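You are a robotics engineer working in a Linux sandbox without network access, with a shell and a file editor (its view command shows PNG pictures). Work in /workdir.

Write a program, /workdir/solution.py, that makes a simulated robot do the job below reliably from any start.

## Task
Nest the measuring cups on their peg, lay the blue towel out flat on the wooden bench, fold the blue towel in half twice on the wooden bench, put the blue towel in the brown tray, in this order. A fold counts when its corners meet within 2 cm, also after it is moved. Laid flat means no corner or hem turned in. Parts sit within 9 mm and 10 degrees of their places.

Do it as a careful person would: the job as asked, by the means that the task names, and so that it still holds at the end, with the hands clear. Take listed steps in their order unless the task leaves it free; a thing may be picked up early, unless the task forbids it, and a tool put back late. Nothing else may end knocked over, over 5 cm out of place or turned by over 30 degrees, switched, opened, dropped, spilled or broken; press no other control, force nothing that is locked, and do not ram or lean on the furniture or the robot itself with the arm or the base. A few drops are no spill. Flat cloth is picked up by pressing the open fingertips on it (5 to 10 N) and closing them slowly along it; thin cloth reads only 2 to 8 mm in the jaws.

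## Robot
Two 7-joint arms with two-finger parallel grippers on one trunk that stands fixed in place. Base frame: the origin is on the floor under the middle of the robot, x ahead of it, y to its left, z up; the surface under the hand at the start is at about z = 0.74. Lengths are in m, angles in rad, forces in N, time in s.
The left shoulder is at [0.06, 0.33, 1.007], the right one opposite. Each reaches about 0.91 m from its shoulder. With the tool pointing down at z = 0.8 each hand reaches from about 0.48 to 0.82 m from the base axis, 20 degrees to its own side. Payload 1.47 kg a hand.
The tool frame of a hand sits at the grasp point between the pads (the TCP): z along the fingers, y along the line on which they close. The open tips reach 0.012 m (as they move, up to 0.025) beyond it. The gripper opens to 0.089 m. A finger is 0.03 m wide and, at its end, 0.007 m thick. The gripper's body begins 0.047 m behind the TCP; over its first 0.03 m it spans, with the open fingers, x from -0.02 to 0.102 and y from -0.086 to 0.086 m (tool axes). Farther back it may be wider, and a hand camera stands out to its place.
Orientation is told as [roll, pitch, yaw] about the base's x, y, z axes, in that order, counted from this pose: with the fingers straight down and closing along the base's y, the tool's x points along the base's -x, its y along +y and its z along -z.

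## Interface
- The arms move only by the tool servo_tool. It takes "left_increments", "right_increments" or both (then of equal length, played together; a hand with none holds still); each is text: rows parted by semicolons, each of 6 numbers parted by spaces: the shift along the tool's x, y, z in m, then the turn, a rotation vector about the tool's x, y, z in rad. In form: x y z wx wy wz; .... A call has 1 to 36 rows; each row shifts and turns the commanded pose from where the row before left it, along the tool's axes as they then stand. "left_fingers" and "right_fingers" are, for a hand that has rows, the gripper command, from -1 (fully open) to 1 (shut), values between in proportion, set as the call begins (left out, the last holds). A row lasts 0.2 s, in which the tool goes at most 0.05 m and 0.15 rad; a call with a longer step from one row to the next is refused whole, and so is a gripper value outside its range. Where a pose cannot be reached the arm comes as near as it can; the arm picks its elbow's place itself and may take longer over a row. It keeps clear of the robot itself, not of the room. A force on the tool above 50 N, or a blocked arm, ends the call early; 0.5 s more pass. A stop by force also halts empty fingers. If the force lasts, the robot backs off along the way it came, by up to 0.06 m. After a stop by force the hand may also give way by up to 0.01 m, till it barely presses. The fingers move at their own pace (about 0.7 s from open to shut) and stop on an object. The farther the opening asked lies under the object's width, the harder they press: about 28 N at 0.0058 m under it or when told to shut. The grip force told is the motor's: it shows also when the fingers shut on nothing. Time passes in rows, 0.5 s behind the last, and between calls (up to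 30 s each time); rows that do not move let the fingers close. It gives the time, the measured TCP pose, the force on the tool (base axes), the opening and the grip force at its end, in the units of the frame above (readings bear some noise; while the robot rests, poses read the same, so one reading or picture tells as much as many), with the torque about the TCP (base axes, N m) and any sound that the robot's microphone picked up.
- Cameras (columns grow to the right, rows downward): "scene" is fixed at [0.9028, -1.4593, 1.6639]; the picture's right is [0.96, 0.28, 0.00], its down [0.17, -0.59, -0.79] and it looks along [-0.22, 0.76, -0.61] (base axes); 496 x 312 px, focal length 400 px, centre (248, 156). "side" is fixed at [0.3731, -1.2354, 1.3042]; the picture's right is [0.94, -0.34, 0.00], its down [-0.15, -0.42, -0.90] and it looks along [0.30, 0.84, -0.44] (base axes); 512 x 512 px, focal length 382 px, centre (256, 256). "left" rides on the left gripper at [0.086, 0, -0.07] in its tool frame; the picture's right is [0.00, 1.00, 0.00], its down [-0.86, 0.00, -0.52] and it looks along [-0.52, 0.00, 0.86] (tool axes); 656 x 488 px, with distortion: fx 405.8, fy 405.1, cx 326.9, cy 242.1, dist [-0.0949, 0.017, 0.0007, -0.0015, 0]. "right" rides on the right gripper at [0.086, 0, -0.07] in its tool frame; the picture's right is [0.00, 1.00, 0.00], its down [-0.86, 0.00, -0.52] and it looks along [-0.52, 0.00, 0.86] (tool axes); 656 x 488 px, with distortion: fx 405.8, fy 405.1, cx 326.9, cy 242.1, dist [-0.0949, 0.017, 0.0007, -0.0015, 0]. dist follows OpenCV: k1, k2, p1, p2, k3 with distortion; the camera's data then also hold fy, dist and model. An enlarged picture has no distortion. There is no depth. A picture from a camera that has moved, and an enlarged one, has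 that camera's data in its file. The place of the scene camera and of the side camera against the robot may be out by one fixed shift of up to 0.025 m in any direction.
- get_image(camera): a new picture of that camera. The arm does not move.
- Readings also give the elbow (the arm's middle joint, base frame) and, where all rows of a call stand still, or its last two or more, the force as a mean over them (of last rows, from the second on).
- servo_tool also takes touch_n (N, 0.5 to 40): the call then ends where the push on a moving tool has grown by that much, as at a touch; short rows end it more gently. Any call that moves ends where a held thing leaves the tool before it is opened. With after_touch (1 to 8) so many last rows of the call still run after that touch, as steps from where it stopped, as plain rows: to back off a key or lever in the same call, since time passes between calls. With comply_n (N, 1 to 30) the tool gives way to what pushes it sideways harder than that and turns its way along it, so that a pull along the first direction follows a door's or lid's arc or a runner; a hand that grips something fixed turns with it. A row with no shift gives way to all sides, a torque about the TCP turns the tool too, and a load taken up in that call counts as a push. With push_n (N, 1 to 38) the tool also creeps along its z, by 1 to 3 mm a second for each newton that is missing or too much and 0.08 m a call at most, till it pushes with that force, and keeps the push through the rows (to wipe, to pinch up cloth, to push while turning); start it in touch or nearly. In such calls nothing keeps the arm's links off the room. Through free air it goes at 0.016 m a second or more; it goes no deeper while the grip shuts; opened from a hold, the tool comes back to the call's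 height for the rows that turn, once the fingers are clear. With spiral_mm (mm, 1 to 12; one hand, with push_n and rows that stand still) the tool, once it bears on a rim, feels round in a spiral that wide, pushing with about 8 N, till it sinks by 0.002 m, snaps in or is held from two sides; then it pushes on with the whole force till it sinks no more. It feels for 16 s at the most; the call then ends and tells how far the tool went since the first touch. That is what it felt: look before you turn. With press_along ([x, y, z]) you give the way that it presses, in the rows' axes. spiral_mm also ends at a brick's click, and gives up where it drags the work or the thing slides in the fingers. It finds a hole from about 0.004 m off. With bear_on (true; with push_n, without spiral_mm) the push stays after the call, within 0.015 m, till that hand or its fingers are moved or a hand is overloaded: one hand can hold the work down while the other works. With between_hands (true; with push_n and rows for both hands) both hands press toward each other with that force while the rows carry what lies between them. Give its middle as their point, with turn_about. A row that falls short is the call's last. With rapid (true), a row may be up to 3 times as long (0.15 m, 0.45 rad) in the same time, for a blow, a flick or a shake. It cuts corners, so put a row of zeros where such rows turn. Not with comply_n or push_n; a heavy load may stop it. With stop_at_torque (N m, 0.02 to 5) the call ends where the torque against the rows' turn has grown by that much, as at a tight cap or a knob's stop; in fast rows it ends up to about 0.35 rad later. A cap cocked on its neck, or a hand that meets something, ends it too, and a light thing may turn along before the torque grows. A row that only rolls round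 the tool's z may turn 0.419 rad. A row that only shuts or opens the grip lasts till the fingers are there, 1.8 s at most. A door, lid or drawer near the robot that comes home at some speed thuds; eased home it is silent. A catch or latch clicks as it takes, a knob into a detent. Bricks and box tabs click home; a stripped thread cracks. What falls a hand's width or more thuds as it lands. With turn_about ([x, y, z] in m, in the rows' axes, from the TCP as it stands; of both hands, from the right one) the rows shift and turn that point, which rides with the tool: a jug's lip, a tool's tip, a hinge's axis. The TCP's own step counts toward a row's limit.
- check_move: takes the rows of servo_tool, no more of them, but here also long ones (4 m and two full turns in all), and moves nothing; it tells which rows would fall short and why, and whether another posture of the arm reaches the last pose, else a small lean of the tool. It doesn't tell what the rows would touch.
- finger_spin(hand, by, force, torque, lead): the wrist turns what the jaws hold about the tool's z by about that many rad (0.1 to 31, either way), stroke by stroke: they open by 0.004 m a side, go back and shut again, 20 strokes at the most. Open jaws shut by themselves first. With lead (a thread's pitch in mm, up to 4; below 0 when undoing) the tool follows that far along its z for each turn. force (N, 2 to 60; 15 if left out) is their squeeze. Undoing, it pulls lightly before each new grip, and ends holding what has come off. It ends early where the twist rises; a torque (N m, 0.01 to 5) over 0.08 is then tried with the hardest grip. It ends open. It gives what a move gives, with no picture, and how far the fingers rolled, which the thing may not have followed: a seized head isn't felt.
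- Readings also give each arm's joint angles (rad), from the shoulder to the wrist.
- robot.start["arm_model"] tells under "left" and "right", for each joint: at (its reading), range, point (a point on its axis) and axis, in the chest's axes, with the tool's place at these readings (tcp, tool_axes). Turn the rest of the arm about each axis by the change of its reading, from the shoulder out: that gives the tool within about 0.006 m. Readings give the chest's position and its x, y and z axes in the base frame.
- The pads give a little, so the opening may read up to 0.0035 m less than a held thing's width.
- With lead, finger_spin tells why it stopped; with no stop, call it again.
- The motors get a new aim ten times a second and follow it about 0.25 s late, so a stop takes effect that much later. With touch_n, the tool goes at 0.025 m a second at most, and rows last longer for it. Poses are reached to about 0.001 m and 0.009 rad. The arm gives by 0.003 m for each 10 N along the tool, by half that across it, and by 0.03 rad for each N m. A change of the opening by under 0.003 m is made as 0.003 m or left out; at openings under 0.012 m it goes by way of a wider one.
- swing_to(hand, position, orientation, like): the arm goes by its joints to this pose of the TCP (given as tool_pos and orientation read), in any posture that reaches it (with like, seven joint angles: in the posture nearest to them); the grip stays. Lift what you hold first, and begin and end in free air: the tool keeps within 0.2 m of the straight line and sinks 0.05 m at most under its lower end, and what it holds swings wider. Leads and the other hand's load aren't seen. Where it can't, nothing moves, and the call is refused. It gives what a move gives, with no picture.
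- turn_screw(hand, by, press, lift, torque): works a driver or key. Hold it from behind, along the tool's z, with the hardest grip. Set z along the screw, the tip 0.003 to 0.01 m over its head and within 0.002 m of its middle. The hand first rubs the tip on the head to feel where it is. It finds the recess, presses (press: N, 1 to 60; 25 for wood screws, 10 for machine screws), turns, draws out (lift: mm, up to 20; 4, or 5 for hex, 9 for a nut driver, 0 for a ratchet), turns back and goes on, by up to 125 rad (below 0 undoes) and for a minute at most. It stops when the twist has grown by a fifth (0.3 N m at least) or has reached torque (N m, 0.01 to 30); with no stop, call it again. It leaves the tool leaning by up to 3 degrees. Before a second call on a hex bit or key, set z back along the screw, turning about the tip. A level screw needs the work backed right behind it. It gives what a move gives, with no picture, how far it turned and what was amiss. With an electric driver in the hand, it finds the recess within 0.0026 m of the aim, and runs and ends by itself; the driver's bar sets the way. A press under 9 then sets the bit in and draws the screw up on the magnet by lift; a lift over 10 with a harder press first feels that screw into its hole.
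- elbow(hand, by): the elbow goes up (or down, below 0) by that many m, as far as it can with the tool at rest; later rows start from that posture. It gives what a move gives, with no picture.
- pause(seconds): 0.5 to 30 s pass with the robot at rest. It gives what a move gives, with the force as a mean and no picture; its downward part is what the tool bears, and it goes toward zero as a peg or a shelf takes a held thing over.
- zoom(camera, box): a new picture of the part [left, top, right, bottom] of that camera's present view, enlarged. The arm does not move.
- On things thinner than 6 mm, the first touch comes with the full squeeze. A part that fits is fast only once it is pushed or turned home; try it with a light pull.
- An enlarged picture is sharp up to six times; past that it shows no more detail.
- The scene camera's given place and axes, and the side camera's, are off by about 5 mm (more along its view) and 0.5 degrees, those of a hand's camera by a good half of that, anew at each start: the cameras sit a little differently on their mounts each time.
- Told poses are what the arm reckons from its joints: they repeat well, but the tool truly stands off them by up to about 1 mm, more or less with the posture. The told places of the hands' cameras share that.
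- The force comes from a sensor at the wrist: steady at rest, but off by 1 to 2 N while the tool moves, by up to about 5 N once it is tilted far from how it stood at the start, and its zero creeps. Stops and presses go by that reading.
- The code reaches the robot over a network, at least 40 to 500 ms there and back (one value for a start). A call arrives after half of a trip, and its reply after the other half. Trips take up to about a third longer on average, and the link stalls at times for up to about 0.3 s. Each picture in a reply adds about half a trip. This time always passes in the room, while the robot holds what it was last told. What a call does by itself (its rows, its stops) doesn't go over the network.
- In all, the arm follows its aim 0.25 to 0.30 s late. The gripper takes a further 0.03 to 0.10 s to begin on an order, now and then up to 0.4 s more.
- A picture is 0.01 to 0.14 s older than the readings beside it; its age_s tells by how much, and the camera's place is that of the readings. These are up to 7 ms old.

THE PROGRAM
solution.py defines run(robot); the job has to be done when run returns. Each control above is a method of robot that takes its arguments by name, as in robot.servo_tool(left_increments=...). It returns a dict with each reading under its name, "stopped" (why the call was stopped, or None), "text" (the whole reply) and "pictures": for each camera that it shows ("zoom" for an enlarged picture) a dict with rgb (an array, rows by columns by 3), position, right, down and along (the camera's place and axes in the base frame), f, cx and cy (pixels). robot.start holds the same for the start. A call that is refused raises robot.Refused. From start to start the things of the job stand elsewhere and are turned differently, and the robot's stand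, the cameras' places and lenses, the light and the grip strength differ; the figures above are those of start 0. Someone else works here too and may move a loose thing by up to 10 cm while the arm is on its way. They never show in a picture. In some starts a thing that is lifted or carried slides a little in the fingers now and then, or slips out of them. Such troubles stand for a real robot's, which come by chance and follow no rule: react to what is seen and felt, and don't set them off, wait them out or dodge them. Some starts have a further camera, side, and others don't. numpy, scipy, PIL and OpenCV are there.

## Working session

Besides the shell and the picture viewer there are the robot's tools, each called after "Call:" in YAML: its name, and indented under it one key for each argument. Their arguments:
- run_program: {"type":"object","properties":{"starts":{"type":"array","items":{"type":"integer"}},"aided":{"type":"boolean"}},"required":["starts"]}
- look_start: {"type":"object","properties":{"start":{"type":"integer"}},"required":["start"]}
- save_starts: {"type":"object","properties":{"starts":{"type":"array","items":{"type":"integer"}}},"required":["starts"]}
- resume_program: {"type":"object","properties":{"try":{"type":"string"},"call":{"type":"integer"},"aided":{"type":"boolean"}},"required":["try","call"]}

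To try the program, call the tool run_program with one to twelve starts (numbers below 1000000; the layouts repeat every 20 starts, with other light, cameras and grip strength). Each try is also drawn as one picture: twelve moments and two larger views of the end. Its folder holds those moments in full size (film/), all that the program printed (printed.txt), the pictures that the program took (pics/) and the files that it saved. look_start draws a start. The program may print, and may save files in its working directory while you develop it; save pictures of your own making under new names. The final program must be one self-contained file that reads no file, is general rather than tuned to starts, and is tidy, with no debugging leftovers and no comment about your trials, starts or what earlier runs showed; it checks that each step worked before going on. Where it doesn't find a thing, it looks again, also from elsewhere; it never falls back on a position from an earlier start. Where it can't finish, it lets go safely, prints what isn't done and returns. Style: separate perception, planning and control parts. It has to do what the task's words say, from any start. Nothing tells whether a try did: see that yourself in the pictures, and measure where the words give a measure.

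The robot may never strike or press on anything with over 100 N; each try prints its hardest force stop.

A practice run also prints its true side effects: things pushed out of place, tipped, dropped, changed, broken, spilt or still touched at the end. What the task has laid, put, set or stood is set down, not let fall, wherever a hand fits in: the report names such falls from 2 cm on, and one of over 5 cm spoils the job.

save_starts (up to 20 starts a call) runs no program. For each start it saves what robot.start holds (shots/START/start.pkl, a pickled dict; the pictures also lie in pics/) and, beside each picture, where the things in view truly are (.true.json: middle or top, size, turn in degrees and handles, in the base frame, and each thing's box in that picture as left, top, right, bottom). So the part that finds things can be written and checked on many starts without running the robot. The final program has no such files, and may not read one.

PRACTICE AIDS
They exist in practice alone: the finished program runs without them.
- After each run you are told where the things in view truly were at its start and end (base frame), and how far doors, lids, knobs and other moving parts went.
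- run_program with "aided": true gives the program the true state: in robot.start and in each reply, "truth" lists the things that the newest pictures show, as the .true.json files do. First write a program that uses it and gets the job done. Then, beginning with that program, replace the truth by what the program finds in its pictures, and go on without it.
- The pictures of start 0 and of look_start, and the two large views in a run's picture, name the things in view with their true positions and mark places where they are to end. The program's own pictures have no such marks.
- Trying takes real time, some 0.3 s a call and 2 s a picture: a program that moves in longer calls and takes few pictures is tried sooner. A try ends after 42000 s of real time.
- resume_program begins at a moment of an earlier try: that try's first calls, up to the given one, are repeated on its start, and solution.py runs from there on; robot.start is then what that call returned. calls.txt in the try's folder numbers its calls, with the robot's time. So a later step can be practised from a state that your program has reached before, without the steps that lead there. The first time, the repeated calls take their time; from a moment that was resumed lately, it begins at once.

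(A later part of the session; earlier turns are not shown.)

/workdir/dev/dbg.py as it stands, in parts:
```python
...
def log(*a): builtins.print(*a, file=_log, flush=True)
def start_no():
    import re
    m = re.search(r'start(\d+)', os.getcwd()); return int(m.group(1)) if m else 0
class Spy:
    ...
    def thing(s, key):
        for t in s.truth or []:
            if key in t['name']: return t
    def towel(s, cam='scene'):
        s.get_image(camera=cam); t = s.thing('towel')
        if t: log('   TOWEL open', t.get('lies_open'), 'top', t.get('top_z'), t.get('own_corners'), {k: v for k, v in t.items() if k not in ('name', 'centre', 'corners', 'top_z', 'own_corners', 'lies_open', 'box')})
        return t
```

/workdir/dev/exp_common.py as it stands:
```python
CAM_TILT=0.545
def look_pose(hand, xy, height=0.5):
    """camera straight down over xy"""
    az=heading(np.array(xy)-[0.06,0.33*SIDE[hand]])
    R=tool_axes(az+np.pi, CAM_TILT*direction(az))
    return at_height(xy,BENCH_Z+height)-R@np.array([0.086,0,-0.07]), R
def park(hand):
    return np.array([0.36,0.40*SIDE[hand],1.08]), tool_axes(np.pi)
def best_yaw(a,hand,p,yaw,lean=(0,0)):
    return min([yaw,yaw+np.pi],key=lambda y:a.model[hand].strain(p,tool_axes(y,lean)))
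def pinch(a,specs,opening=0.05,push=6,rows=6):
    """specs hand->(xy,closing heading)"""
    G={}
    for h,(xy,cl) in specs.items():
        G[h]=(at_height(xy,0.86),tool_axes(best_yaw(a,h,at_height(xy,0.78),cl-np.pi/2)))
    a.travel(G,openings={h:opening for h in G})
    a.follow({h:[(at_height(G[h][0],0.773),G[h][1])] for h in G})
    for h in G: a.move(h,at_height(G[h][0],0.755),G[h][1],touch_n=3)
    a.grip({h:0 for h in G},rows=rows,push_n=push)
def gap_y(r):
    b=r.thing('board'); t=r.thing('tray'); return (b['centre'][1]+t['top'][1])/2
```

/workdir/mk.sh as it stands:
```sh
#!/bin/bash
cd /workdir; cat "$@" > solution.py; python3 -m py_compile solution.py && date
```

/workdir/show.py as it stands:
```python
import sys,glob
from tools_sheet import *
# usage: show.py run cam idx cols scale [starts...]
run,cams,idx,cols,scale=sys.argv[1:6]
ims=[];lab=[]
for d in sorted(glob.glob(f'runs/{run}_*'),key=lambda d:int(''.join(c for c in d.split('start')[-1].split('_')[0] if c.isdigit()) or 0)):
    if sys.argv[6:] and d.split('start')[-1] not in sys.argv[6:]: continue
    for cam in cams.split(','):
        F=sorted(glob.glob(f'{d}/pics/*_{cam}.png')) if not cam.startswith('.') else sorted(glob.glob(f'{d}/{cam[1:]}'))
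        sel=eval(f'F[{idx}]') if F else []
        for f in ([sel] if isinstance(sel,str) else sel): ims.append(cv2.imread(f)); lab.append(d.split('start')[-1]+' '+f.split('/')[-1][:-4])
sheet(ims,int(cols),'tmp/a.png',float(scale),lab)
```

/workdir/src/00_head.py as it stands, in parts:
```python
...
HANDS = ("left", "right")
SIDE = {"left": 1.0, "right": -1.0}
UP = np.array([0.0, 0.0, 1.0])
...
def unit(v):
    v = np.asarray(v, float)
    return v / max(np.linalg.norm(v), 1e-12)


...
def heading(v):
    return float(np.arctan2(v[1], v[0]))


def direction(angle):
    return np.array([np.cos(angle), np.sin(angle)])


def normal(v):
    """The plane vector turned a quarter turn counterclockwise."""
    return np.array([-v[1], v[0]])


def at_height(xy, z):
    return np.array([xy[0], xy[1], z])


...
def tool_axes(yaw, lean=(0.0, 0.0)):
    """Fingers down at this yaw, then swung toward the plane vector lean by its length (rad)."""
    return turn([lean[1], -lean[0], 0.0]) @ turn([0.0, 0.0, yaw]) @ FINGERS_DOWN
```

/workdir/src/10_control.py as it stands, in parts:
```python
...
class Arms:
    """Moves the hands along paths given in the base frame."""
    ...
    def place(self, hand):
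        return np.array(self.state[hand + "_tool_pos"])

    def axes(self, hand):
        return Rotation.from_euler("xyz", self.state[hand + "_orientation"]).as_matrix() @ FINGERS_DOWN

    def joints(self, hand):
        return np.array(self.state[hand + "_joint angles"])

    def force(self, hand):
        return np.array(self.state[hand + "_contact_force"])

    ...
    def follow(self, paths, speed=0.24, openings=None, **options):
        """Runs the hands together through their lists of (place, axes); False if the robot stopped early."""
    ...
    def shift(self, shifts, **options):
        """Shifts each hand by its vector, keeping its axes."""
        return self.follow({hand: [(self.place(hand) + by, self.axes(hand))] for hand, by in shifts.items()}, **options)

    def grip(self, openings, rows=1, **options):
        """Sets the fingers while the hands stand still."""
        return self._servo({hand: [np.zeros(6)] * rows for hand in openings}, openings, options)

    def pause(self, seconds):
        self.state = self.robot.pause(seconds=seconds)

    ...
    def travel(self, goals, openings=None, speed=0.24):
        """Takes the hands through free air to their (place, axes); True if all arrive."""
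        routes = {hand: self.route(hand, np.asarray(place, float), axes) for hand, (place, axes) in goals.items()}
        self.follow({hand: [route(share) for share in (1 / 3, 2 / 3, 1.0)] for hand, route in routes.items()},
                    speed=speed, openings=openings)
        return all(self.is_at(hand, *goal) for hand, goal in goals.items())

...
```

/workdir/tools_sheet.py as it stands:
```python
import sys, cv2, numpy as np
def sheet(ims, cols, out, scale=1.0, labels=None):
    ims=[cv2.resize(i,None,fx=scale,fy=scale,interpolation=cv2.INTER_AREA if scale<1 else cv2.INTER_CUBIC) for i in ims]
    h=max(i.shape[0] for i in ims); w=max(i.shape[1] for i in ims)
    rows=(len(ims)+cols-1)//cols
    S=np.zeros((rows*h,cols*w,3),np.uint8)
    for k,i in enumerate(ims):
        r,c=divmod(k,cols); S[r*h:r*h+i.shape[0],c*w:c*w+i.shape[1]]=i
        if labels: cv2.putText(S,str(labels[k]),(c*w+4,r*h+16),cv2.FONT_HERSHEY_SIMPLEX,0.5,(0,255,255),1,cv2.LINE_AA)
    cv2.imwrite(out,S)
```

View /workdir/tmp/a.png

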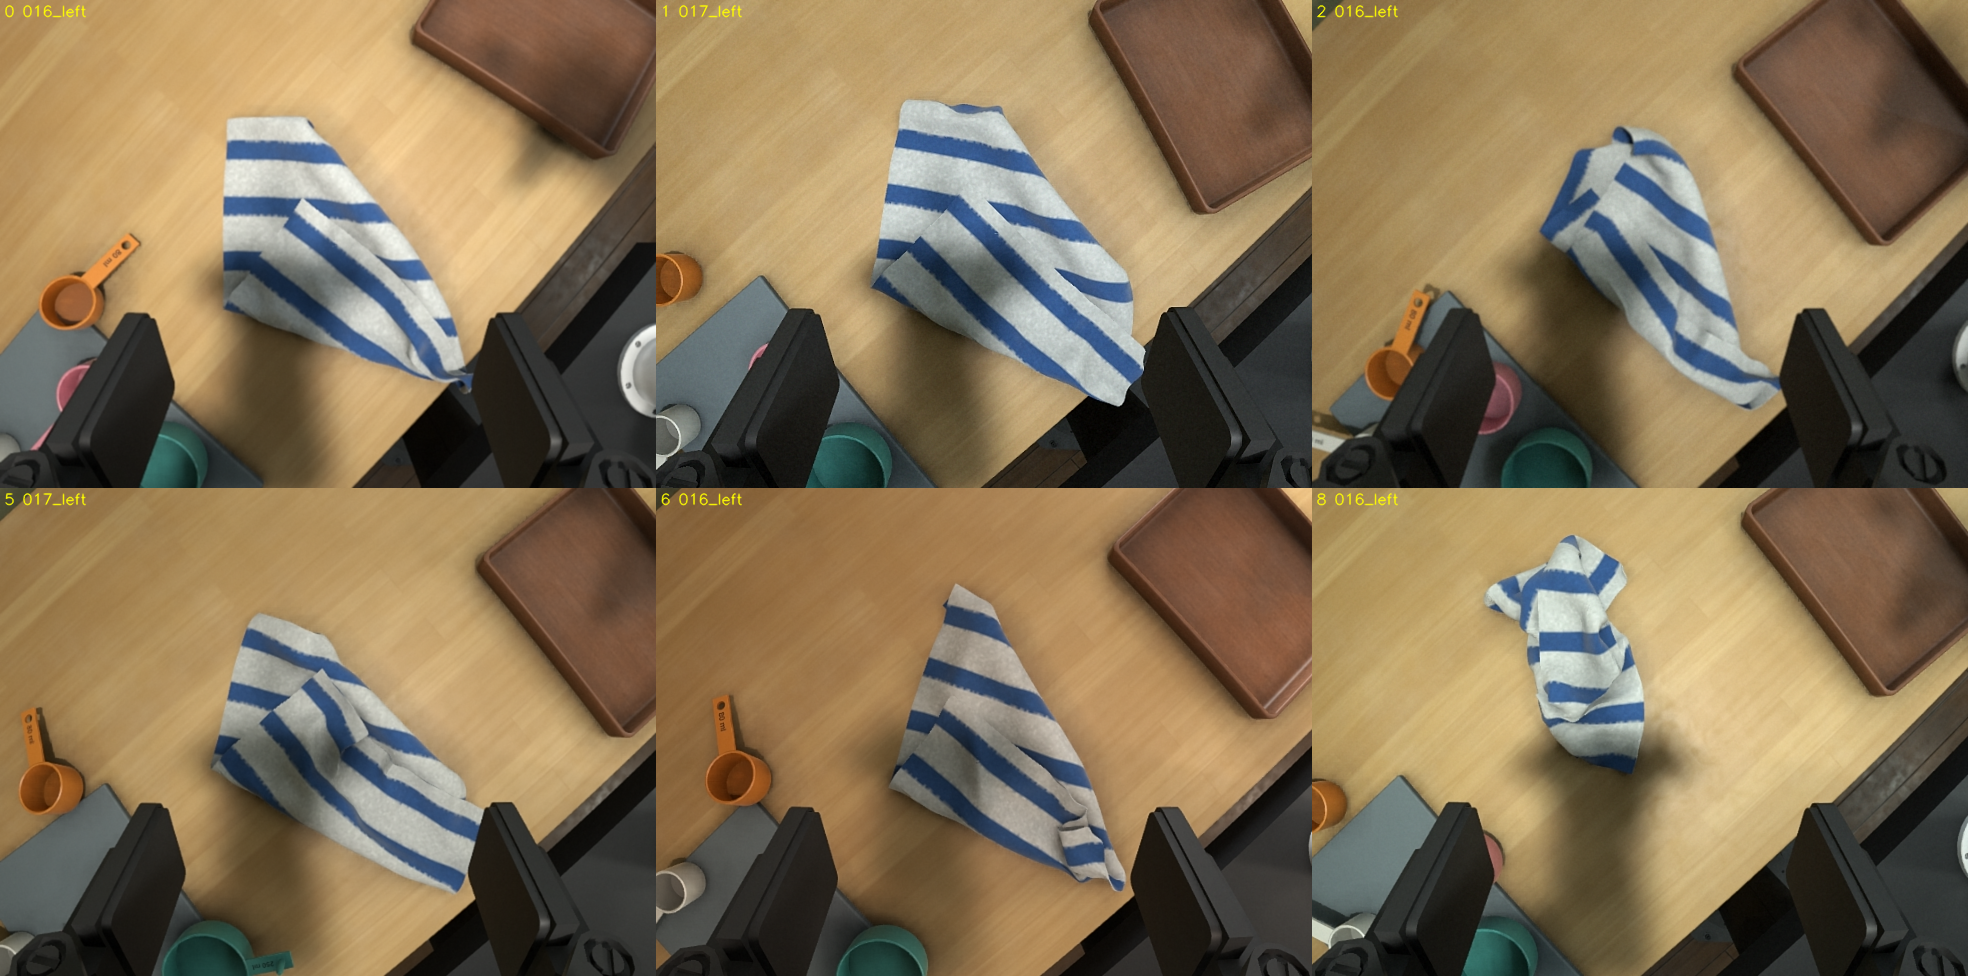

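```bash
cd /workdir; cat >> dev/exp_common.py <<'E'
def corners(r,cam='scene'):
    for c in (cam,'side','left','right'):
        t=r.towel(c)
        if t: return np.array(t['own_corners']), np.array(t['centre'])
def yaw_of(a,h): return heading(-a.axes(h)[:2,0])
def lean_for(h,p):
    v=np.array(p[:2])-[0.06,0.33*SIDE[h]]; u=unit(v); d=np.linalg.norm(v)
    for t in np.arange(0,1.3,0.05):
        w=np.array([d-0.15*np.sin(t)-0.0,p[2]+0.15*np.cos(t)-1.007])
        w=w+0.097*np.array([-np.sin(t),np.cos(t)])-0.076*np.array([np.cos(t),np.sin(t)])
        if np.linalg.norm(w)<0.59: break
    return t*u
def pose(h,p,yaw): return (np.array(p,float),tool_axes(yaw,lean_for(h,p)))
def stretch(a,limit=0.53):
    d=a.place('left')-a.place('right'); s=np.linalg.norm(d); u=d/s
    a.shift({'left':u*(limit-s)/2,'right':-u*(limit-s)/2},speed=0.025,touch_n=2.0)
    a.pause(0.5)
    d=a.place('left')-a.place('right'); s=np.linalg.norm(d); log('SPAN',s,a.force('left'),a.force('right'))
    return s
def release(a,hands):
    a.grip({h:0.05 for h in hands})
    a.shift({h:0.15*UP for h in hands})
def top_look(r,a,yc):
    a.travel({'right':park('right'),'left':look_pose('left',(0.5,yc))},openings={'left':0.089,'right':0.089})
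    return corners(r,'left')
def inset(k,ctr,by=0.015):
    d=unit((ctr-k)[:2]); return (k[:2]+by*d,heading(d))
E
cat > dev/exp2.py <<'E'
def run(robot):
    r=Spy(robot); a=Arms(r); s=start_no()
    tw=r.thing('towel'); ctr=np.array(tw['centre']); K=np.array(tw['own_corners']); yc=gap_y(r)
    a.travel({'left':park('left')})
    pinch(a,{'right':inset(K[3],ctr,0.02)})
    yaw=yaw_of(a,'right')
    a.follow({'right':[pose('right',p,yaw) for p in [(0.36,yc,1.0),(0.33,yc,1.28),(0.40,yc,1.19),(0.55,yc,0.99),(0.68,yc,0.84),(0.76,yc,0.78)]]})
    release(a,['right'])
    K,ctr=top_look(r,a,yc)
    pinch(a,{'left':inset(K[1],ctr,0.02),'right':inset(K[3],ctr,0.02)})
    Y={h:yaw_of(a,h) for h in HANDS}
    mid=np.array([0.53,yc]); u=direction(-0.25); n=normal(u)
    def both(off,z,span): return {'left':pose('left',at_height(mid+off*n-u*span/2,z),Y['left']),'right':pose('right',at_height(mid+off*n+u*span/2,z),Y['right'])}
    a.travel(both(0.1,1.06,0.40))
    sp=stretch(a)-0.015
    r.towel('side')
    W=[both(*w,sp) for w in [(0.13,1.0),(0.05,0.92),(-0.05,0.83),(-0.12,0.78)]]
    a.follow({h:[w[h] for w in W] for h in HANDS})
    release(a,HANDS)
    K,ctr=top_look(r,a,yc)
    j=0 if np.linalg.norm(K[0]-K[1])>np.linalg.norm(K[2]-K[1]) else 2
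    pinch(a,{'left':inset(K[j],ctr,0.015),'right':inset(K[1],ctr,0.02)})
    Y={h:yaw_of(a,h) for h in HANDS}
    mid=np.array([0.5,yc]); u=direction(-np.pi/2); n=normal(u)
    a.shift({h:0.2*UP for h in HANDS})
    a.travel(both(-0.18,1.17,0.26))
    sp=stretch(a,0.42)-0.012
    r.towel('side')
    W=[both(*w,sp) for w in [(-0.18,1.11),(-0.08,1.0),(0.05,0.87),(0.16,0.79),(0.20,0.772)]]
    a.follow({h:[w[h] for w in W] for h in HANDS})
    release(a,HANDS)
    K,ctr=top_look(r,a,yc)
E
./mk.sh src/00_head.py src/10_control.py dev/dbg.py dev/exp_common.py dev/exp2.py
```

```text
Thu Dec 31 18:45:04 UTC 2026
```

Call:
run_program:
  starts: [0,2,5,6,7,12]
  aided: true

```text
start 0: the program ran to its end; ended at 91 s after 39 calls; force stops 0; side effects: none; picture: runs/006_start0/film.png
truly, at the start (base frame, m): teal measuring cup middle [0.438, 0.175, 0.784], turned -91.0 degrees; yellow measuring cup middle [0.403, 0.354, 0.772], turned -114.0 degrees; pink measuring cup middle [0.585, 0.193, 0.772], turned 179.0 degrees; orange measuring cup middle [0.678, 0.066, 0.756], turned 1.0 degrees; white measuring cup middle [0.668, 0.331, 0.772], turned 101.0 degrees; blue towel middle [0.412, -0.174, 0.765], its own corners [[0.491, -0.258, 0.741], [0.449, -0.118, 0.76], [0.411, -0.122, 0.815], [0.359, -0.29, 0.742]], 22% lying open; wooden bench top [0.665, -0.16, 0.74], turned -90.0 degrees; linen tray top [0.472, -0.551, 0.746], turned -80.0 degrees; cup board middle [0.535, 0.232, 0.746], turned -91.0 degrees
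truly, at the end (base frame, m): teal measuring cup middle [0.438, 0.175, 0.784], turned -91.0 degrees; yellow measuring cup middle [0.403, 0.354, 0.772], turned -114.0 degrees; pink measuring cup middle [0.585, 0.193, 0.772], turned 179.0 degrees; orange measuring cup middle [0.719, 0.09, 0.765], turned 80.0 degrees; white measuring cup middle [0.668, 0.331, 0.772], turned 101.0 degrees; blue towel middle [0.478, -0.37, 0.76], its own corners [[0.327, -0.309, 0.741], [0.718, -0.375, 0.756], [0.481, -0.336, 0.741], [0.472, -0.433, 0.741]], 33% lying open; wooden bench top [0.665, -0.16, 0.74], turned -90.0 degrees; linen tray top [0.472, -0.551, 0.746], turned -80.0 degrees; brown tray middle [0.472, -0.551, 0.757], turned -80.0 degrees

start 2: the program ran to its end; ended at 91 s after 39 calls; force stops 0; side effects: none; picture: runs/006_start2/film.png
truly, at the start (base frame, m): teal measuring cup middle [0.344, 0.186, 0.784], turned -90.0 degrees; yellow measuring cup middle [0.354, 0.348, 0.772], turned 158.0 degrees; pink measuring cup middle [0.491, 0.205, 0.772], turned 180.0 degrees; orange measuring cup middle [0.602, 0.197, 0.772], turned 23.0 degrees; white measuring cup middle [0.57, 0.346, 0.772], turned 124.0 degrees; blue towel middle [0.403, -0.055, 0.761], its own corners [[0.498, -0.135, 0.741], [0.423, 0.003, 0.752], [0.448, -0.01, 0.762], [0.335, -0.171, 0.742]], 27% lying open; wooden bench top [0.615, -0.11, 0.74], turned -90.0 degrees; linen tray top [0.424, -0.418, 0.746], turned -94.0 degrees; cup board middle [0.441, 0.244, 0.746], turned -90.0 degrees; brown tray middle [0.424, -0.418, 0.757], turned -94.0 degrees
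truly, at the end (base frame, m): teal measuring cup middle [0.344, 0.186, 0.784], turned -90.0 degrees; yellow measuring cup middle [0.354, 0.348, 0.772], turned 158.0 degrees; pink measuring cup middle [0.491, 0.205, 0.772], turned 180.0 degrees; orange measuring cup middle [0.603, 0.198, 0.772], turned 26.0 degrees; white measuring cup middle [0.57, 0.346, 0.772], turned 124.0 degrees; blue towel middle [0.522, -0.268, 0.759], its own corners [[0.322, -0.235, 0.741], [0.522, -0.299, 0.746], [0.729, -0.295, 0.741], [0.377, -0.225, 0.751]], 25% lying open; wooden bench top [0.615, -0.11, 0.74], turned -90.0 degrees; linen tray top [0.424, -0.418, 0.746], turned -94.0 degrees; brown tray middle [0.424, -0.418, 0.757], turned -94.0 degrees

start 5: the program ran to its end; ended at 96 s after 39 calls; force stops 0; side effects: none; picture: runs/006_start5/film.png
truly, at the start (base frame, m): teal measuring cup middle [0.367, 0.225, 0.784], turned -28.0 degrees; yellow measuring cup middle [0.42, 0.469, 0.772], turned 180.0 degrees; pink measuring cup middle [0.514, 0.297, 0.772], turned 175.0 degrees; orange measuring cup middle [0.704, 0.246, 0.757], turned 71.0 degrees; white measuring cup middle [0.582, 0.455, 0.772], turned 111.0 degrees; blue towel middle [0.445, -0.039, 0.761], its own corners [[0.532, -0.132, 0.741], [0.459, 0.016, 0.741], [0.516, 0.082, 0.755], [0.341, -0.14, 0.741]], 29% lying open; wooden bench top [0.615, -0.06, 0.74], turned -90.0 degrees; linen tray top [0.395, -0.432, 0.746], turned -91.0 degrees; cup board middle [0.468, 0.34, 0.746], turned -95.0 degrees
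truly, at the end (base frame, m): teal measuring cup middle [0.367, 0.225, 0.784], turned -28.0 degrees; yellow measuring cup middle [0.42, 0.469, 0.772], turned 180.0 degrees; pink measuring cup middle [0.514, 0.297, 0.772], turned 175.0 degrees; orange measuring cup middle [0.704, 0.246, 0.757], turned 71.0 degrees; white measuring cup middle [0.582, 0.455, 0.772], turned 111.0 degrees; blue towel middle [0.544, -0.266, 0.757], its own corners [[0.387, -0.28, 0.741], [0.661, -0.253, 0.742], [0.566, -0.27, 0.741], [0.525, -0.237, 0.741]], 36% lying open; wooden bench top [0.615, -0.06, 0.74], turned -90.0 degrees; linen tray top [0.395, -0.432, 0.746], turned -91.0 degrees; brown tray middle [0.395, -0.432, 0.757], turned -91.0 degrees

start 6: the program ran to its end; ended at 102 s after 39 calls; force stops 0; side effects: none; picture: runs/006_start6/film.png
truly, at the start (base frame, m): teal measuring cup middle [0.335, 0.226, 0.784], turned -100.0 degrees; yellow measuring cup middle [0.357, 0.465, 0.764], turned 147.0 degrees; pink measuring cup middle [0.498, 0.286, 0.772], turned -178.0 degrees; orange measuring cup middle [0.682, 0.187, 0.757], turned 66.0 degrees; white measuring cup middle [0.595, 0.387, 0.772], turned -168.0 degrees; blue towel middle [0.435, -0.12, 0.762], its own corners [[0.552, -0.184, 0.741], [0.424, -0.073, 0.741], [0.46, -0.072, 0.774], [0.405, -0.251, 0.742]], 26% lying open; wooden bench top [0.615, -0.06, 0.74], turned -90.0 degrees; linen tray top [0.428, -0.435, 0.746], turned -88.0 degrees; cup board middle [0.447, 0.323, 0.746], turned -88.0 degrees
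truly, at the end (base frame, m): teal measuring cup middle [0.335, 0.226, 0.784], turned -100.0 degrees; yellow measuring cup middle [0.357, 0.465, 0.764], turned 147.0 degrees; pink measuring cup middle [0.498, 0.286, 0.772], turned -178.0 degrees; orange measuring cup middle [0.684, 0.191, 0.757], turned 70.0 degrees; white measuring cup middle [0.595, 0.387, 0.772], turned -168.0 degrees; blue towel middle [0.559, -0.247, 0.754], its own corners [[0.383, -0.216, 0.795], [0.679, -0.286, 0.753], [0.631, -0.113, 0.741], [0.406, -0.321, 0.741]], 37% lying open; wooden bench top [0.615, -0.06, 0.74], turned -90.0 degrees; linen tray top [0.428, -0.435, 0.746], turned -88.0 degrees; brown tray middle [0.428, -0.435, 0.757], turned -88.0 degrees

start 7: the program ran to its end; ended at 101 s after 39 calls; force stops 0; side effects: none; picture: runs/006_start7/film.png
truly, at the start (base frame, m): teal measuring cup middle [0.349, 0.186, 0.784], turned -88.0 degrees; yellow measuring cup middle [0.309, 0.345, 0.772], turned 79.0 degrees; pink measuring cup middle [0.495, 0.211, 0.772], turned -178.0 degrees; orange measuring cup middle [0.645, 0.115, 0.765], turned -14.0 degrees; white measuring cup middle [0.565, 0.345, 0.772], turned 81.0 degrees; blue towel middle [0.412, -0.042, 0.763], its own corners [[0.502, -0.13, 0.741], [0.436, 0.02, 0.756], [0.459, 0.0, 0.789], [0.355, -0.161, 0.741]], 24% lying open; wooden bench top [0.615, -0.11, 0.74], turned -90.0 degrees; linen tray top [0.434, -0.468, 0.746], turned -91.0 degrees; cup board middle [0.443, 0.248, 0.746], turned -88.0 degrees
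truly, at the end (base frame, m): teal measuring cup middle [0.349, 0.186, 0.784], turned -88.0 degrees; yellow measuring cup middle [0.309, 0.345, 0.772], turned 79.0 degrees; pink measuring cup middle [0.495, 0.211, 0.772], turned -178.0 degrees; orange measuring cup middle [0.702, 0.139, 0.76], turned 84.0 degrees; white measuring cup middle [0.565, 0.345, 0.772], turned 81.0 degrees; blue towel middle [0.597, -0.119, 0.744], its own corners [[0.707, 0.098, 0.754], [0.601, -0.288, 0.744], [0.529, -0.357, 0.754], [0.428, 0.045, 0.741]], 72% lying open; wooden bench top [0.615, -0.11, 0.74], turned -90.0 degrees; linen tray top [0.434, -0.468, 0.746], turned -91.0 degrees; brown tray middle [0.434, -0.468, 0.757], turned -91.0 degrees

start 12: the program ran to its end; ended at 101 s after 39 calls; force stops 0; side effects: none; picture: runs/006_start12/film.png
truly, at the start (base frame, m): teal measuring cup middle [0.353, 0.239, 0.784], turned -90.0 degrees; yellow measuring cup middle [0.31, 0.407, 0.772], turned -144.0 degrees; pink measuring cup middle [0.5, 0.259, 0.772], turned 180.0 degrees; orange measuring cup middle [0.694, 0.174, 0.76], turned 103.0 degrees; white measuring cup middle [0.497, 0.416, 0.772], turned -168.0 degrees; blue towel middle [0.445, -0.128, 0.759], its own corners [[0.539, -0.214, 0.741], [0.456, -0.071, 0.741], [0.518, -0.058, 0.756], [0.326, -0.212, 0.741]], 30% lying open; wooden bench top [0.615, -0.11, 0.74], turned -90.0 degrees; linen tray top [0.419, -0.491, 0.746], turned -83.0 degrees; cup board middle [0.45, 0.297, 0.746], turned -90.0 degrees
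truly, at the end (base frame, m): teal measuring cup middle [0.353, 0.239, 0.784], turned -90.0 degrees; yellow measuring cup middle [0.31, 0.407, 0.772], turned -144.0 degrees; pink measuring cup middle [0.5, 0.259, 0.772], turned 180.0 degrees; orange measuring cup middle [0.785, 0.148, 0.76], turned 102.0 degrees; white measuring cup middle [0.497, 0.416, 0.772], turned -168.0 degrees; blue towel middle [0.539, -0.29, 0.752], its own corners [[0.379, -0.292, 0.751], [0.663, -0.332, 0.764], [0.507, -0.294, 0.747], [0.452, -0.214, 0.744]], 32% lying open; wooden bench top [0.615, -0.11, 0.74], turned -90.0 degrees; linen tray top [0.419, -0.491, 0.746], turned -83.0 degrees; brown tray middle [0.419, -0.491, 0.757], turned -83.0 degrees
```

```bash
cd /workdir; grep -v get_image runs/006_start0/log.txt | sed 's/ q\[[^]]*\]//g' | sed -n '9,60p' | cut -c1-250; python3 show.py 006 left 1:4 6 0.5
```

```text
#9 t=26.1 w=4 servo[21] right_fi=-1.0 left_fin=-1.0 l [ 0.475 -0.132  1.136] [-0.    0.54  2.31] F[-3.1 -1.1 -1.6] op0.0888/0 | r [ 0.359 -0.4    1.079] [0.   0.   3.14] F[ 0.  -0.5  0. ] op0.0888/0  
   TOWEL open 0.38 top 0.779 [[0.548, -0.213, 0.741], [0.35, -0.144, 0.741], [0.415, -0.123, 0.742], [0.767, -0.213, 0.762]] {}
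#11 t=30.5 w=4 servo[12] left_fin=-0.13 right_fi=-0.13 l [ 0.37  -0.145  0.861] [-0.    0.01  1.53] F[-0.1 -0.1  0. ] op0.0500/0 | r [ 0.748 -0.208  0.861] [-0.    0.   -1.84] F[ 0.1 -0.1 -0.1] op0.0496/0  
#12 t=32.4 w=9 servo[2]  l [ 0.37  -0.144  0.773] [0.   0.   1.53] F[-0.2 -0.3  0. ] op0.0500/0 | r [ 0.749 -0.207  0.772] [ 0.    0.   -1.84] F[ 0.3 -0.1 -0.1] op0.0496/0  
#13 t=33.7 w=9 servo[1] touch_n=3 l [ 0.37  -0.145  0.765] [0.   0.   1.53] F[ 0.2 -0.1  1. ] op0.0500/0 stopped in row 1 (left hand): the force on the tool changed by as much as was asked; the commanded pose now li 
#14 t=35.0 w=8 servo[1] touch_n=3 r [ 0.748 -0.207  0.766] [ 0.    0.   -1.84] F[ 0.  -0.1  1.3] op0.0496/0 stopped in row 1 (right hand): the force on the tool changed by as much as was asked; the commanded pose now l 
#15 t=41.6 w=52 servo[6] push_n=6 left_fin=1.0 right_fi=1.0 l [ 0.37  -0.147  0.767] [-0.    0.    1.53] F[-0.4 -0.1  6. ] op0.0040/6 | r [ 0.749 -0.207  0.767] [ 0.    0.01 -1.84] F[-1.  -0.4  6.6] op0.0044/10  
#16 t=44.1 w=15 servo[9]  l [ 0.363 -0.012  1.055] [0.   0.   1.53] F[ 2.2 -0.3 -0.7] op0.0036/5 | r [ 0.749 -0.111  1.054] [ 0.42  0.26 -1.78] F[-1.7 -0.2 -1. ] op0.0040/8  
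#17 t=45.4 w=9 servo[14] touch_n=2.0 l [ 0.356 -0.011  1.057] [0.   0.   1.53] F[ 3.1 -0.8 -0.2] op0.0040/8 | r [ 0.756 -0.113  1.054] [ 0.42  0.26 -1.78] F[-2.8  0.4 -0.1] op0.0040/8 stopped in row 4 (left hand): the force on the tool changed by as 
#18 t=46.5 w=6 pause[] seconds=0.5 l [ 0.356 -0.011  1.057] [0.   0.   1.53] F[ 3.3 -0.6 -0.3] op0.0040/7 | r [ 0.756 -0.113  1.055] [ 0.42  0.26 -1.78] F[-2.9  0.3  0. ] op0.0040/9  
SPAN 0.41270938928015677 [ 3.3 -0.6 -0.3] [-2.9  0.3  0. ]
   TOWEL open 0.23 top 1.06 [[0.657, -0.104, 0.775], [0.353, -0.001, 0.95], [0.496, 0.004, 0.858], [0.763, -0.11, 1.043]] {}
#20 t=49.6 w=13 servo[10]  l [ 0.305 -0.226  0.778] [ 0.   -0.    1.53] F[1.  0.3 0.4] op0.0032/4 | r [ 0.693 -0.326  0.78 ] [ 0.    0.   -1.84] F[-0.6  0.1  0.3] op0.0036/7  
#21 t=51.1 w=5 servo[1] left_fin=-0.13 right_fi=-0.13 l [ 0.306 -0.225  0.778] [ 0.   -0.01  1.53] F[-0.1  0.1  0.3] op0.0496/0 | r [ 0.694 -0.325  0.781] [ 0.    0.   -1.84] F[-0.1 -0.1  0. ] op0.0500/0  
#22 t=52.5 w=4 servo[4]  l [ 0.305 -0.225  0.928] [ 0.   -0.01  1.53] F[ 0.1  0.1 -0.5] op0.0496/0 | r [ 0.693 -0.324  0.93 ] [ 0.    0.   -1.84] F[ 0.  -0.7 -0.6] op0.0500/0  
#23 t=56.0 w=2 servo[9] right_fi=-1.0 left_fin=-1.0 l [ 0.475 -0.132  1.136] [0.   0.55 2.3 ] F[-3.2 -1.2 -1.7] op0.0884/0 | r [ 0.359 -0.4    1.078] [0.   0.   3.14] F[ 0.2 -0.2  0. ] op0.0888/0  
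   TOWEL open 0.48 top 0.79 [[0.676, -0.104, 0.741], [0.25, -0.202, 0.75], [0.472, -0.059, 0.741], [0.7, -0.332, 0.759]] {}
#25 t=59.9 w=3 servo[12] left_fin=-0.13 right_fi=-0.13 l [ 0.637 -0.115  0.897] [-0.    0.07  2.22] F[-0.5  0.  -0.2] op0.0496/0 | r [ 0.279 -0.218  0.879] [ 0.    0.   -1.75] F[ 0.1 -0.3  0. ] op0.0500/0  
#26 t=60.8 w=1 servo[3]  l [ 0.64  -0.113  0.875] [-0.    0.06  2.22] F[ 0.1  0.3 -0.6] op0.0496/0 | r [ 0.276 -0.213  0.844] [ 0.   -0.   -1.71] F[ 0.3 -0.3  0.3] op0.0500/0  
#27 t=61.9 w=1 servo[3] touch_n=3 l [ 0.642 -0.112  0.865] [-0.01  0.06  2.22] F[-0.6 -0.1 -0.1] op0.0496/0  
#28 t=66.1 w=6 servo[2] touch_n=3 r [ 0.27  -0.203  0.765] [ 0.    0.   -1.64] F[-0.1  0.1  1.6] op0.0500/0 stopped in row 2 (right hand): the force on the tool changed by as much as was asked; the commanded pose now l 
#29 t=68.6 w=9 servo[6] push_n=6 left_fin=1.0 right_fi=1.0 l [ 0.642 -0.113  0.844] [-0.01  0.06  2.22] F[-0.4 -0.1  0. ] op0.0000/22 | r [ 0.271 -0.204  0.766] [ 0.    0.   -1.64] F[-0.2 -0.8  6.4] op0.0024/28  
#30 t=69.6 w=4 servo[5]  l [ 0.642 -0.113  0.868] [-0.01  0.06  2.22] F[-0.6 -0.1  0.1] op0.0000/22 | r [ 0.27  -0.204  0.805] [-0.    0.   -1.64] F[ 0.1 -0.3 -0.1] op0.0024/27  
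#31 t=73.5 w=14 servo[12]  l [ 0.32  -0.03   1.169] [-0.    0.    2.22] F[-0.2  0.2  0.2] op0.0000/22 | r [ 0.321 -0.289  1.17 ] [-0.    0.   -1.64] F[ 0.1 -0.4 -0.5] op0.0024/28  
#32 t=77.6 w=13 servo[17] touch_n=2.0 l [0.321 0.051 1.169] [0.   0.   2.22] F[-0.2  0.1 -0.2] op0.0000/21 | r [ 0.32  -0.369  1.17 ] [ 0.    0.   -1.64] F[-0.1  0.  -0.4] op0.0024/28  
#33 t=78.7 w=3 pause[] seconds=0.5 l [0.321 0.051 1.169] [-0.    0.    2.22] F[-0.2  0.1 -0.3] op0.0000/21 | r [ 0.32  -0.369  1.17 ] [ 0.    0.   -1.64] F[ 0.1 -0.1 -0.3] op0.0024/27  
SPAN 0.42050351960477095 [-0.2  0.1 -0.3] [ 0.1 -0.1 -0.3]
   TOWEL open 0.12 top 1.165 [[0.303, -0.309, 0.741], [0.319, -0.381, 1.16], [0.333, -0.305, 0.894], [0.428, -0.439, 0.741]] {}
#35 t=83.3 w=18 servo[15]  l [0.698 0.044 0.772] [-0.07  0.12  2.21] F[-0.9 -0.1 -0.3] op0.0000/22 | r [ 0.7   -0.361  0.772] [ 0.    0.   -1.64] F[ 0.  -0.2  0.2] op0.0024/28  
#36 t=84.5 w=4 servo[1] left_fin=-0.13 right_fi=-0.13 l [0.698 0.044 0.772] [-0.07  0.13  2.22] F[-1.  -0.2 -0.3] op0.0496/0 | r [ 0.7   -0.361  0.772] [ 0.    0.   -1.64] F[-0.2 -0.2  0. ] op0.0504/0  
#37 t=86.7 w=3 servo[4]  l [0.697 0.044 0.921] [-0.07  0.13  2.22] F[-1.   0.  -0.2] op0.0496/0 | r [ 0.7   -0.362  0.921] [ 0.    0.   -1.64] F[ 0.  -0.4  0.1] op0.0504/0  
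#38 t=90.5 w=2 servo[12] right_fi=-1.0 left_fin=-1.0 l [ 0.475 -0.132  1.135] [-0.    0.54  2.3 ] F[-3.2 -1.4 -1.4] op0.0884/0 | r [ 0.36  -0.402  1.08 ] [-0.    0.   -3.14] F[-0.1  0.1 -0.1] op0.0884/0  
   TOWEL open 0.33 top 0.801 [[0.327, -0.309, 0.741], [0.718, -0.375, 0.756], [0.481, -0.336, 0.741], [0.472, -0.433, 0.741]] {}
```

View /workdir/tmp/a.png

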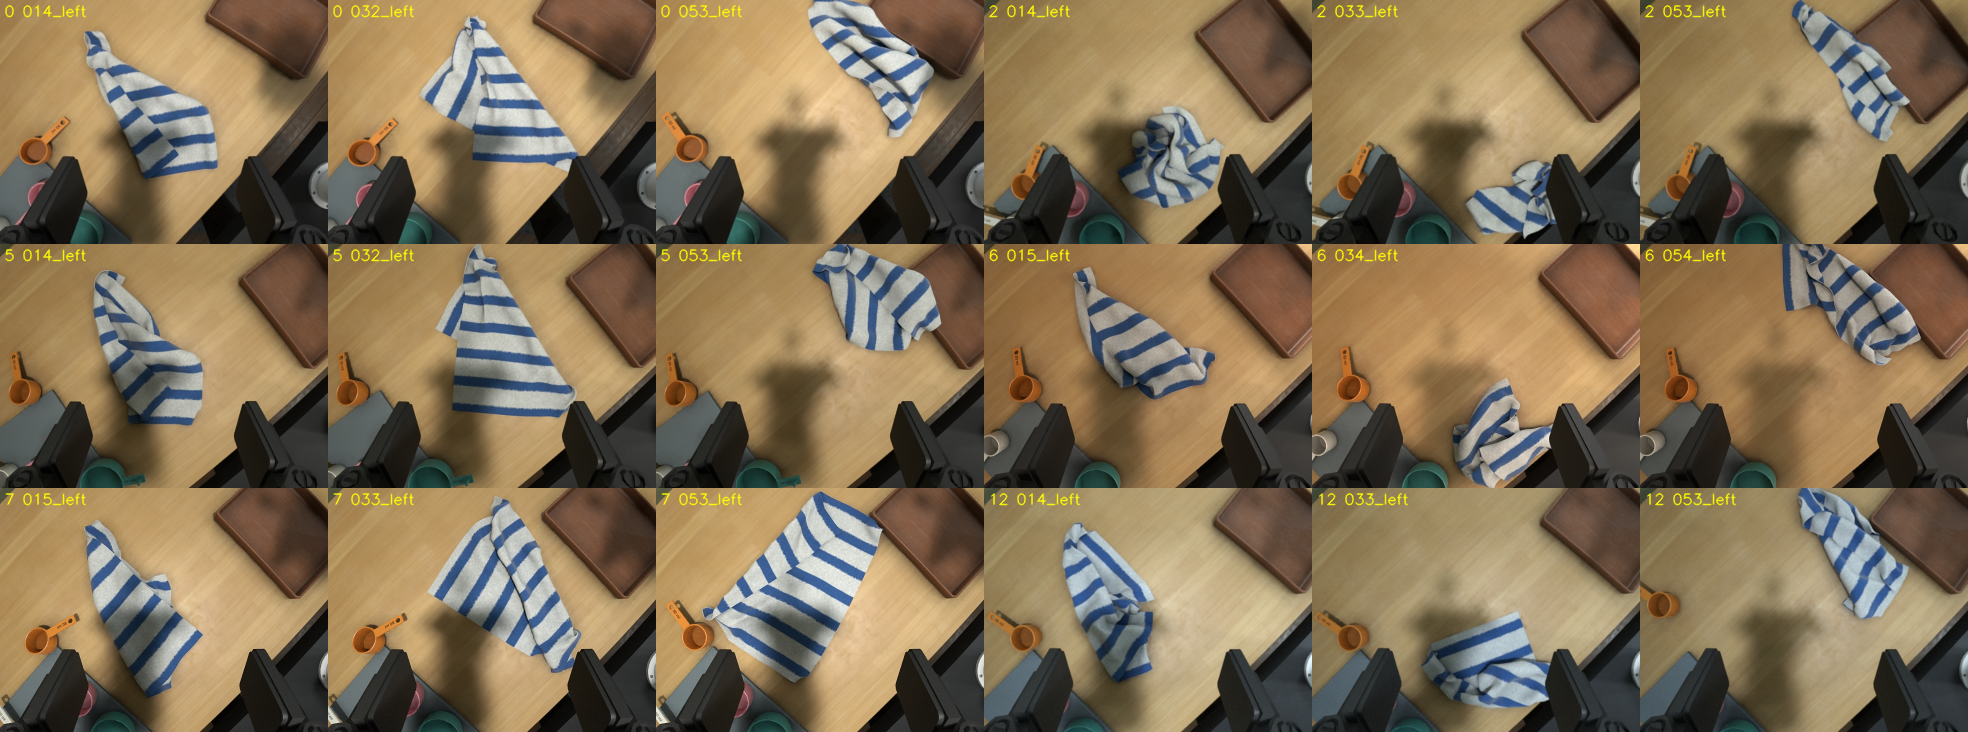

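```bash
cd /workdir; cat > src/20_vision.py <<'E'

# ----------------------------------------------------------------------------
# Perception: cameras
# ----------------------------------------------------------------------------
class View:
    """One picture, with the place and lens of the camera that took it."""

    def __init__(self, picture):
        self.rgb = np.asarray(picture["rgb"])
        self.place = np.array(picture["position"], float)
        self.axes = np.array([picture["right"], picture["down"], picture["along"]], float).T
        self.focal = np.array([picture["f"], picture.get("fy", picture["f"])])
        self.centre = np.array([picture["cx"], picture["cy"]]) - 0.5
        self.dist = np.array(picture.get("dist", np.zeros(5)), float)

    def _distort(self, x, y):
        k1, k2, p1, p2, k3 = self.dist
        r2 = np.minimum(x * x + y * y, 2.0)
        gain = 1 + r2 * (k1 + r2 * (k2 + r2 * k3))
        return np.stack([x * gain + 2 * p1 * x * y + p2 * (r2 + 2 * x * x),
                         y * gain + 2 * p2 * x * y + p1 * (r2 + 2 * y * y)], -1)

    def project(self, points):
        local = (np.asarray(points) - self.place) @ self.axes
        depth = np.maximum(local[..., 2], 1e-3)
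        return self._distort(local[..., 0] / depth, local[..., 1] / depth) * self.focal + self.centre

    def rays(self, pixels):
        seen = (np.asarray(pixels, float) - self.centre) / self.focal
        ideal = seen.copy()
        for _ in range(8):
            ideal += seen - self._distort(ideal[..., 0], ideal[..., 1])
        return np.concatenate([ideal, np.ones_like(ideal[..., :1])], -1) @ self.axes.T

    def on_plane(self, pixels, z):
        rays = self.rays(pixels)
        return self.place + rays * ((z - self.place[2]) / rays[..., 2:])

E
cat > dev/offline.py <<'E'
import json, glob, pickle
np.set_printoptions(precision=3, suppress=True, linewidth=200)
def load_pic(f):
    d=json.load(open(f[:-4]+'.json')); d['rgb']=cv2.imread(f)[:,:,::-1].copy(); return d
def ortho(v,x0=0.2,x1=0.9,y0=-0.5,y1=0.25,res=0.001,z=0.741):
    X,Y=np.meshgrid(np.arange(x0,x1,res),np.arange(y0,y1,res),indexing='ij')
    uv=v.project(np.stack([X,Y,np.full_like(X,z)],-1)).astype(np.float32)
    return cv2.remap(v.rgb,uv[...,0],uv[...,1],cv2.INTER_CUBIC)
E
cat src/00_head.py src/20_vision.py dev/offline.py > tmp/k.py; cat >> tmp/k.py <<'E'
ims=[ortho(View(load_pic(f)))[:,:,::-1].copy() for f in ['runs/006_start7/pics/053_left.png','runs/006_start5/pics/032_left.png']]
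for im in ims:
    for k in range(0,750,50): cv2.line(im,(k,0),(k,8),(0,255,255)); cv2.line(im,(0,k),(8,k),(0,255,255))
cv2.imwrite('tmp/a.png',np.hstack(ims))
E
python3 tmp/k.py; grep -h -E "SPAN|left the tool" runs/006_*/log.txt | cut -c1-120
```

```text
SPAN 0.41270938928015677 [ 3.3 -0.6 -0.3] [-2.9  0.3  0. ]
SPAN 0.42050351960477095 [-0.2  0.1 -0.3] [ 0.1 -0.1 -0.3]
SPAN 0.5302170216053046 [-0.6  0.1 -0.3] [-0.2  0.3 -0.2]
#30 t=78.7 w=6 servo[5]  l [ 0.42  -0.158  0.863] [ 0.    0.   -2.62] F[-0.5 -0.1 -0.3] op0.0000/11 q[ 0.9  0.6  0.   1.
SPAN 0.4209046804206387 [-0.5 -0.2 -0.2] [ 0.  -0.2 -0.3]
#16 t=42.8 w=39 servo[12]  l [0.362 0.06  1.057] [ 0.   -0.01  2.78] F[ 0.   0.  -0.1] op0.0044/28 q[ 0.8 -0.2 -0.1  2. 
SPAN 0.5306340829611306 [ 0.1  0.1 -0.1] [0.5 0.3 0.2]
SPAN 0.4203130618955352 [0.1 0.4 0.1] [-0.1  0.2 -0.2]
SPAN 0.4236915859443045 [ 2.4 -0.2 -0.2] [-2.4  0.5 -0.4]
SPAN 0.4204017126511261 [ 0.  -0.3 -0.4] [ 0.1  0.2 -0.6]
SPAN 0.5287433876655101 [ 0.4 -0.1 -0.8] [ 1.2 -0.7 -0.4]
SPAN 0.41890489374081086 [ 0.  -0.2  0. ] [-0.1  0.  -0.2]
SPAN 0.39241974975783256 [ 6.7 -1.4 -0.2] [-7.   0.8  0.1]
SPAN 0.42030833919873634 [-0.3 -0.7  0. ] [ 0.1  0.4 -0.1]
```

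View /workdir/tmp/a.png

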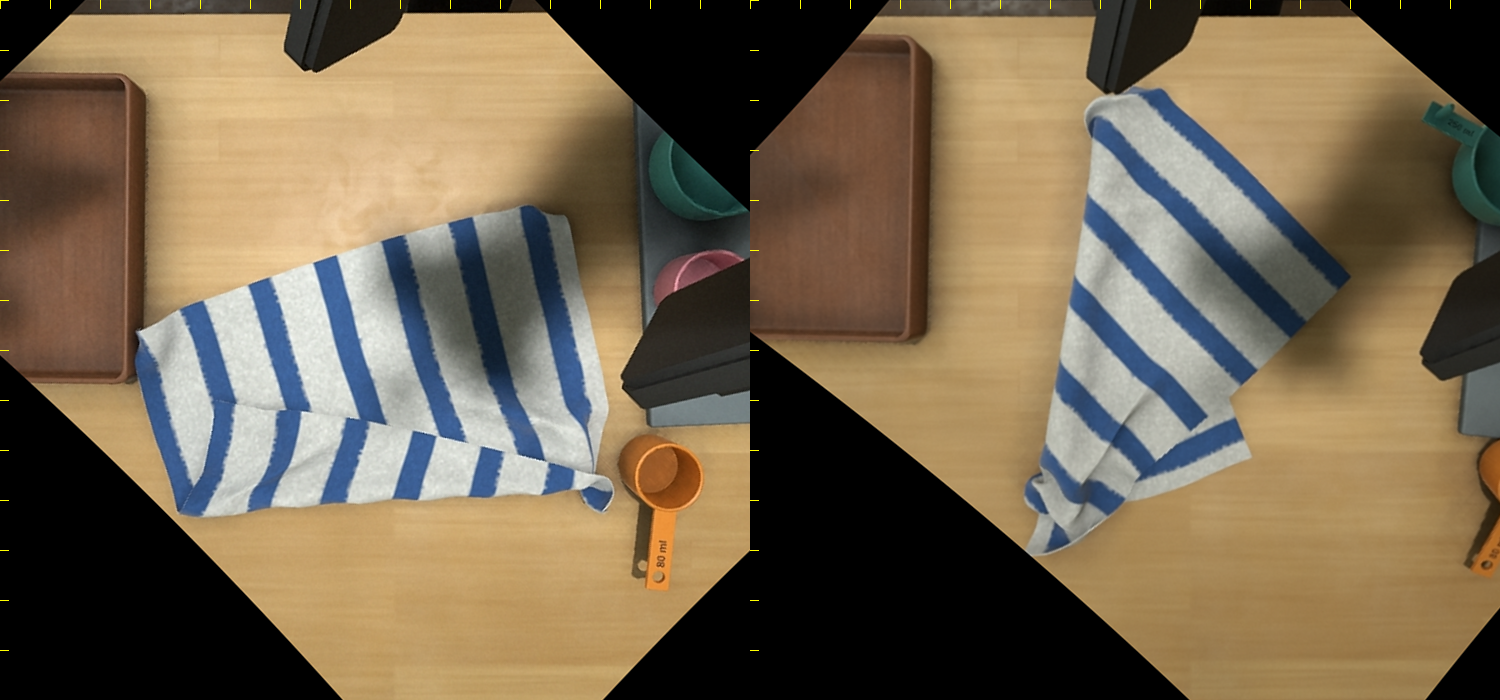

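```bash
cd /workdir; cat > dev/exp3.py <<'E'
def run(robot):
    r=Spy(robot); a=Arms(r); s=start_no()
    a.travel({'left':(np.array([0.45,0.15,1.0]),tool_axes(np.pi)),'right':(np.array([0.45,-0.3,1.05]),tool_axes(-1.57,(0,1.0)))})
    r.get_image(camera='right'); r.zoom(camera='side',box=[60,0,260,200])
    a.travel({'left':(np.array([0.45,0.15,1.0]),tool_axes(np.pi/2))}); r.get_image(camera='right')
    a.travel({'left':park('left'),'right':park('right')})
    res=[]
    def case(pl,yl,pr,yr,ll=(0,0),lr=(0,0)):
        G={'left':(np.array(pl),tool_axes(yl,ll)),'right':(np.array(pr),tool_axes(yr,lr))}
        ok=a.travel(G); log('CASE',pl,yl,pr,yr,ok, a.state['text'].split('\n')[0][:200] if not ok else '')
        res.append((G,ok,{h:a.joints(h) for h in HANDS}))
        if not ok: log([l for l in a.state['text'].split('\n') if not l.startswith(('left_','right_','chest','time'))])
    Z=0.9
    for gap in (0.25,0.15,0.08): case([0.5,gap/2,Z],3*np.pi/2,[0.5,-gap/2,Z],-3*np.pi/2)
    a.travel({'left':park('left'),'right':park('right')})
    for gap in (0.25,0.15,0.08): case([0.5,gap/2,Z],np.pi,[0.5,-gap/2,Z],-np.pi)
    a.travel({'left':park('left'),'right':park('right')})
    case([0.53,0.15,Z],np.pi,[0.34,-0.15,Z],-0.3)
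    for y in (0.0,-0.1,-0.2,-0.28): case([0.53,y,Z],np.pi,[0.34,y,Z],-0.3,ll=lean_for('left',[0.53,y,Z]))
    a.travel({'left':(np.array([0.55,0.1,1.0]),tool_axes(np.pi))}); a.travel({'left':park('left'),'right':park('right')})
    case([0.34,0.15,Z],0.3,[0.53,-0.15,Z],-np.pi)
    for y in (0.1,0.0,-0.1,-0.2,-0.28): case([0.34,y,Z],0.3,[0.53,y,Z],-np.pi)
    x=r.check_move(left_increments='0 -0.3 0 0 0 0; 0 0 0.05 0 0 0'); log(x)
    pickle.dump(res,open('res.pkl','wb'))
E
./mk.sh src/00_head.py src/10_control.py dev/dbg.py dev/exp_common.py dev/exp3.py
```

```text
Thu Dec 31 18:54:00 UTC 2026
```

Call:
run_program:
  starts: [1]

```text
start 1: the program ran to its end; ended at 72 s after 28 calls; force stops 1, the hardest at 59 N; side effects: none; picture: runs/007_start1/film.png
truly, at the start (base frame, m): teal measuring cup middle [0.376, 0.245, 0.784], turned -93.0 degrees; yellow measuring cup middle [0.342, 0.414, 0.774], turned -36.0 degrees; pink measuring cup middle [0.528, 0.246, 0.772], turned -163.0 degrees; orange measuring cup middle [0.742, 0.291, 0.76], turned 142.0 degrees; white measuring cup middle [0.556, 0.413, 0.772], turned -145.0 degrees; blue towel middle [0.448, -0.02, 0.759], its own corners [[0.518, -0.128, 0.741], [0.47, 0.037, 0.741], [0.515, 0.026, 0.761], [0.332, -0.106, 0.742]], 29% lying open; wooden bench top [0.665, -0.06, 0.74], turned -90.0 degrees; linen tray top [0.459, -0.418, 0.746], turned -103.0 degrees; cup board middle [0.476, 0.299, 0.746], turned -93.0 degrees
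truly, at the end (base frame, m): teal measuring cup middle [0.376, 0.245, 0.784], turned -93.0 degrees; yellow measuring cup middle [0.342, 0.414, 0.774], turned -36.0 degrees; pink measuring cup middle [0.528, 0.246, 0.772], turned -163.0 degrees; orange measuring cup middle [0.742, 0.291, 0.76], turned 142.0 degrees; white measuring cup middle [0.556, 0.413, 0.772], turned -145.0 degrees; blue towel middle [0.448, -0.02, 0.759], its own corners [[0.518, -0.128, 0.741], [0.47, 0.037, 0.741], [0.515, 0.026, 0.761], [0.332, -0.106, 0.742]], 29% lying open; wooden bench top [0.665, -0.06, 0.74], turned -90.0 degrees; linen tray top [0.459, -0.418, 0.746], turned -103.0 degrees; brown tray middle [0.459, -0.418, 0.757], turned -103.0 degrees
```

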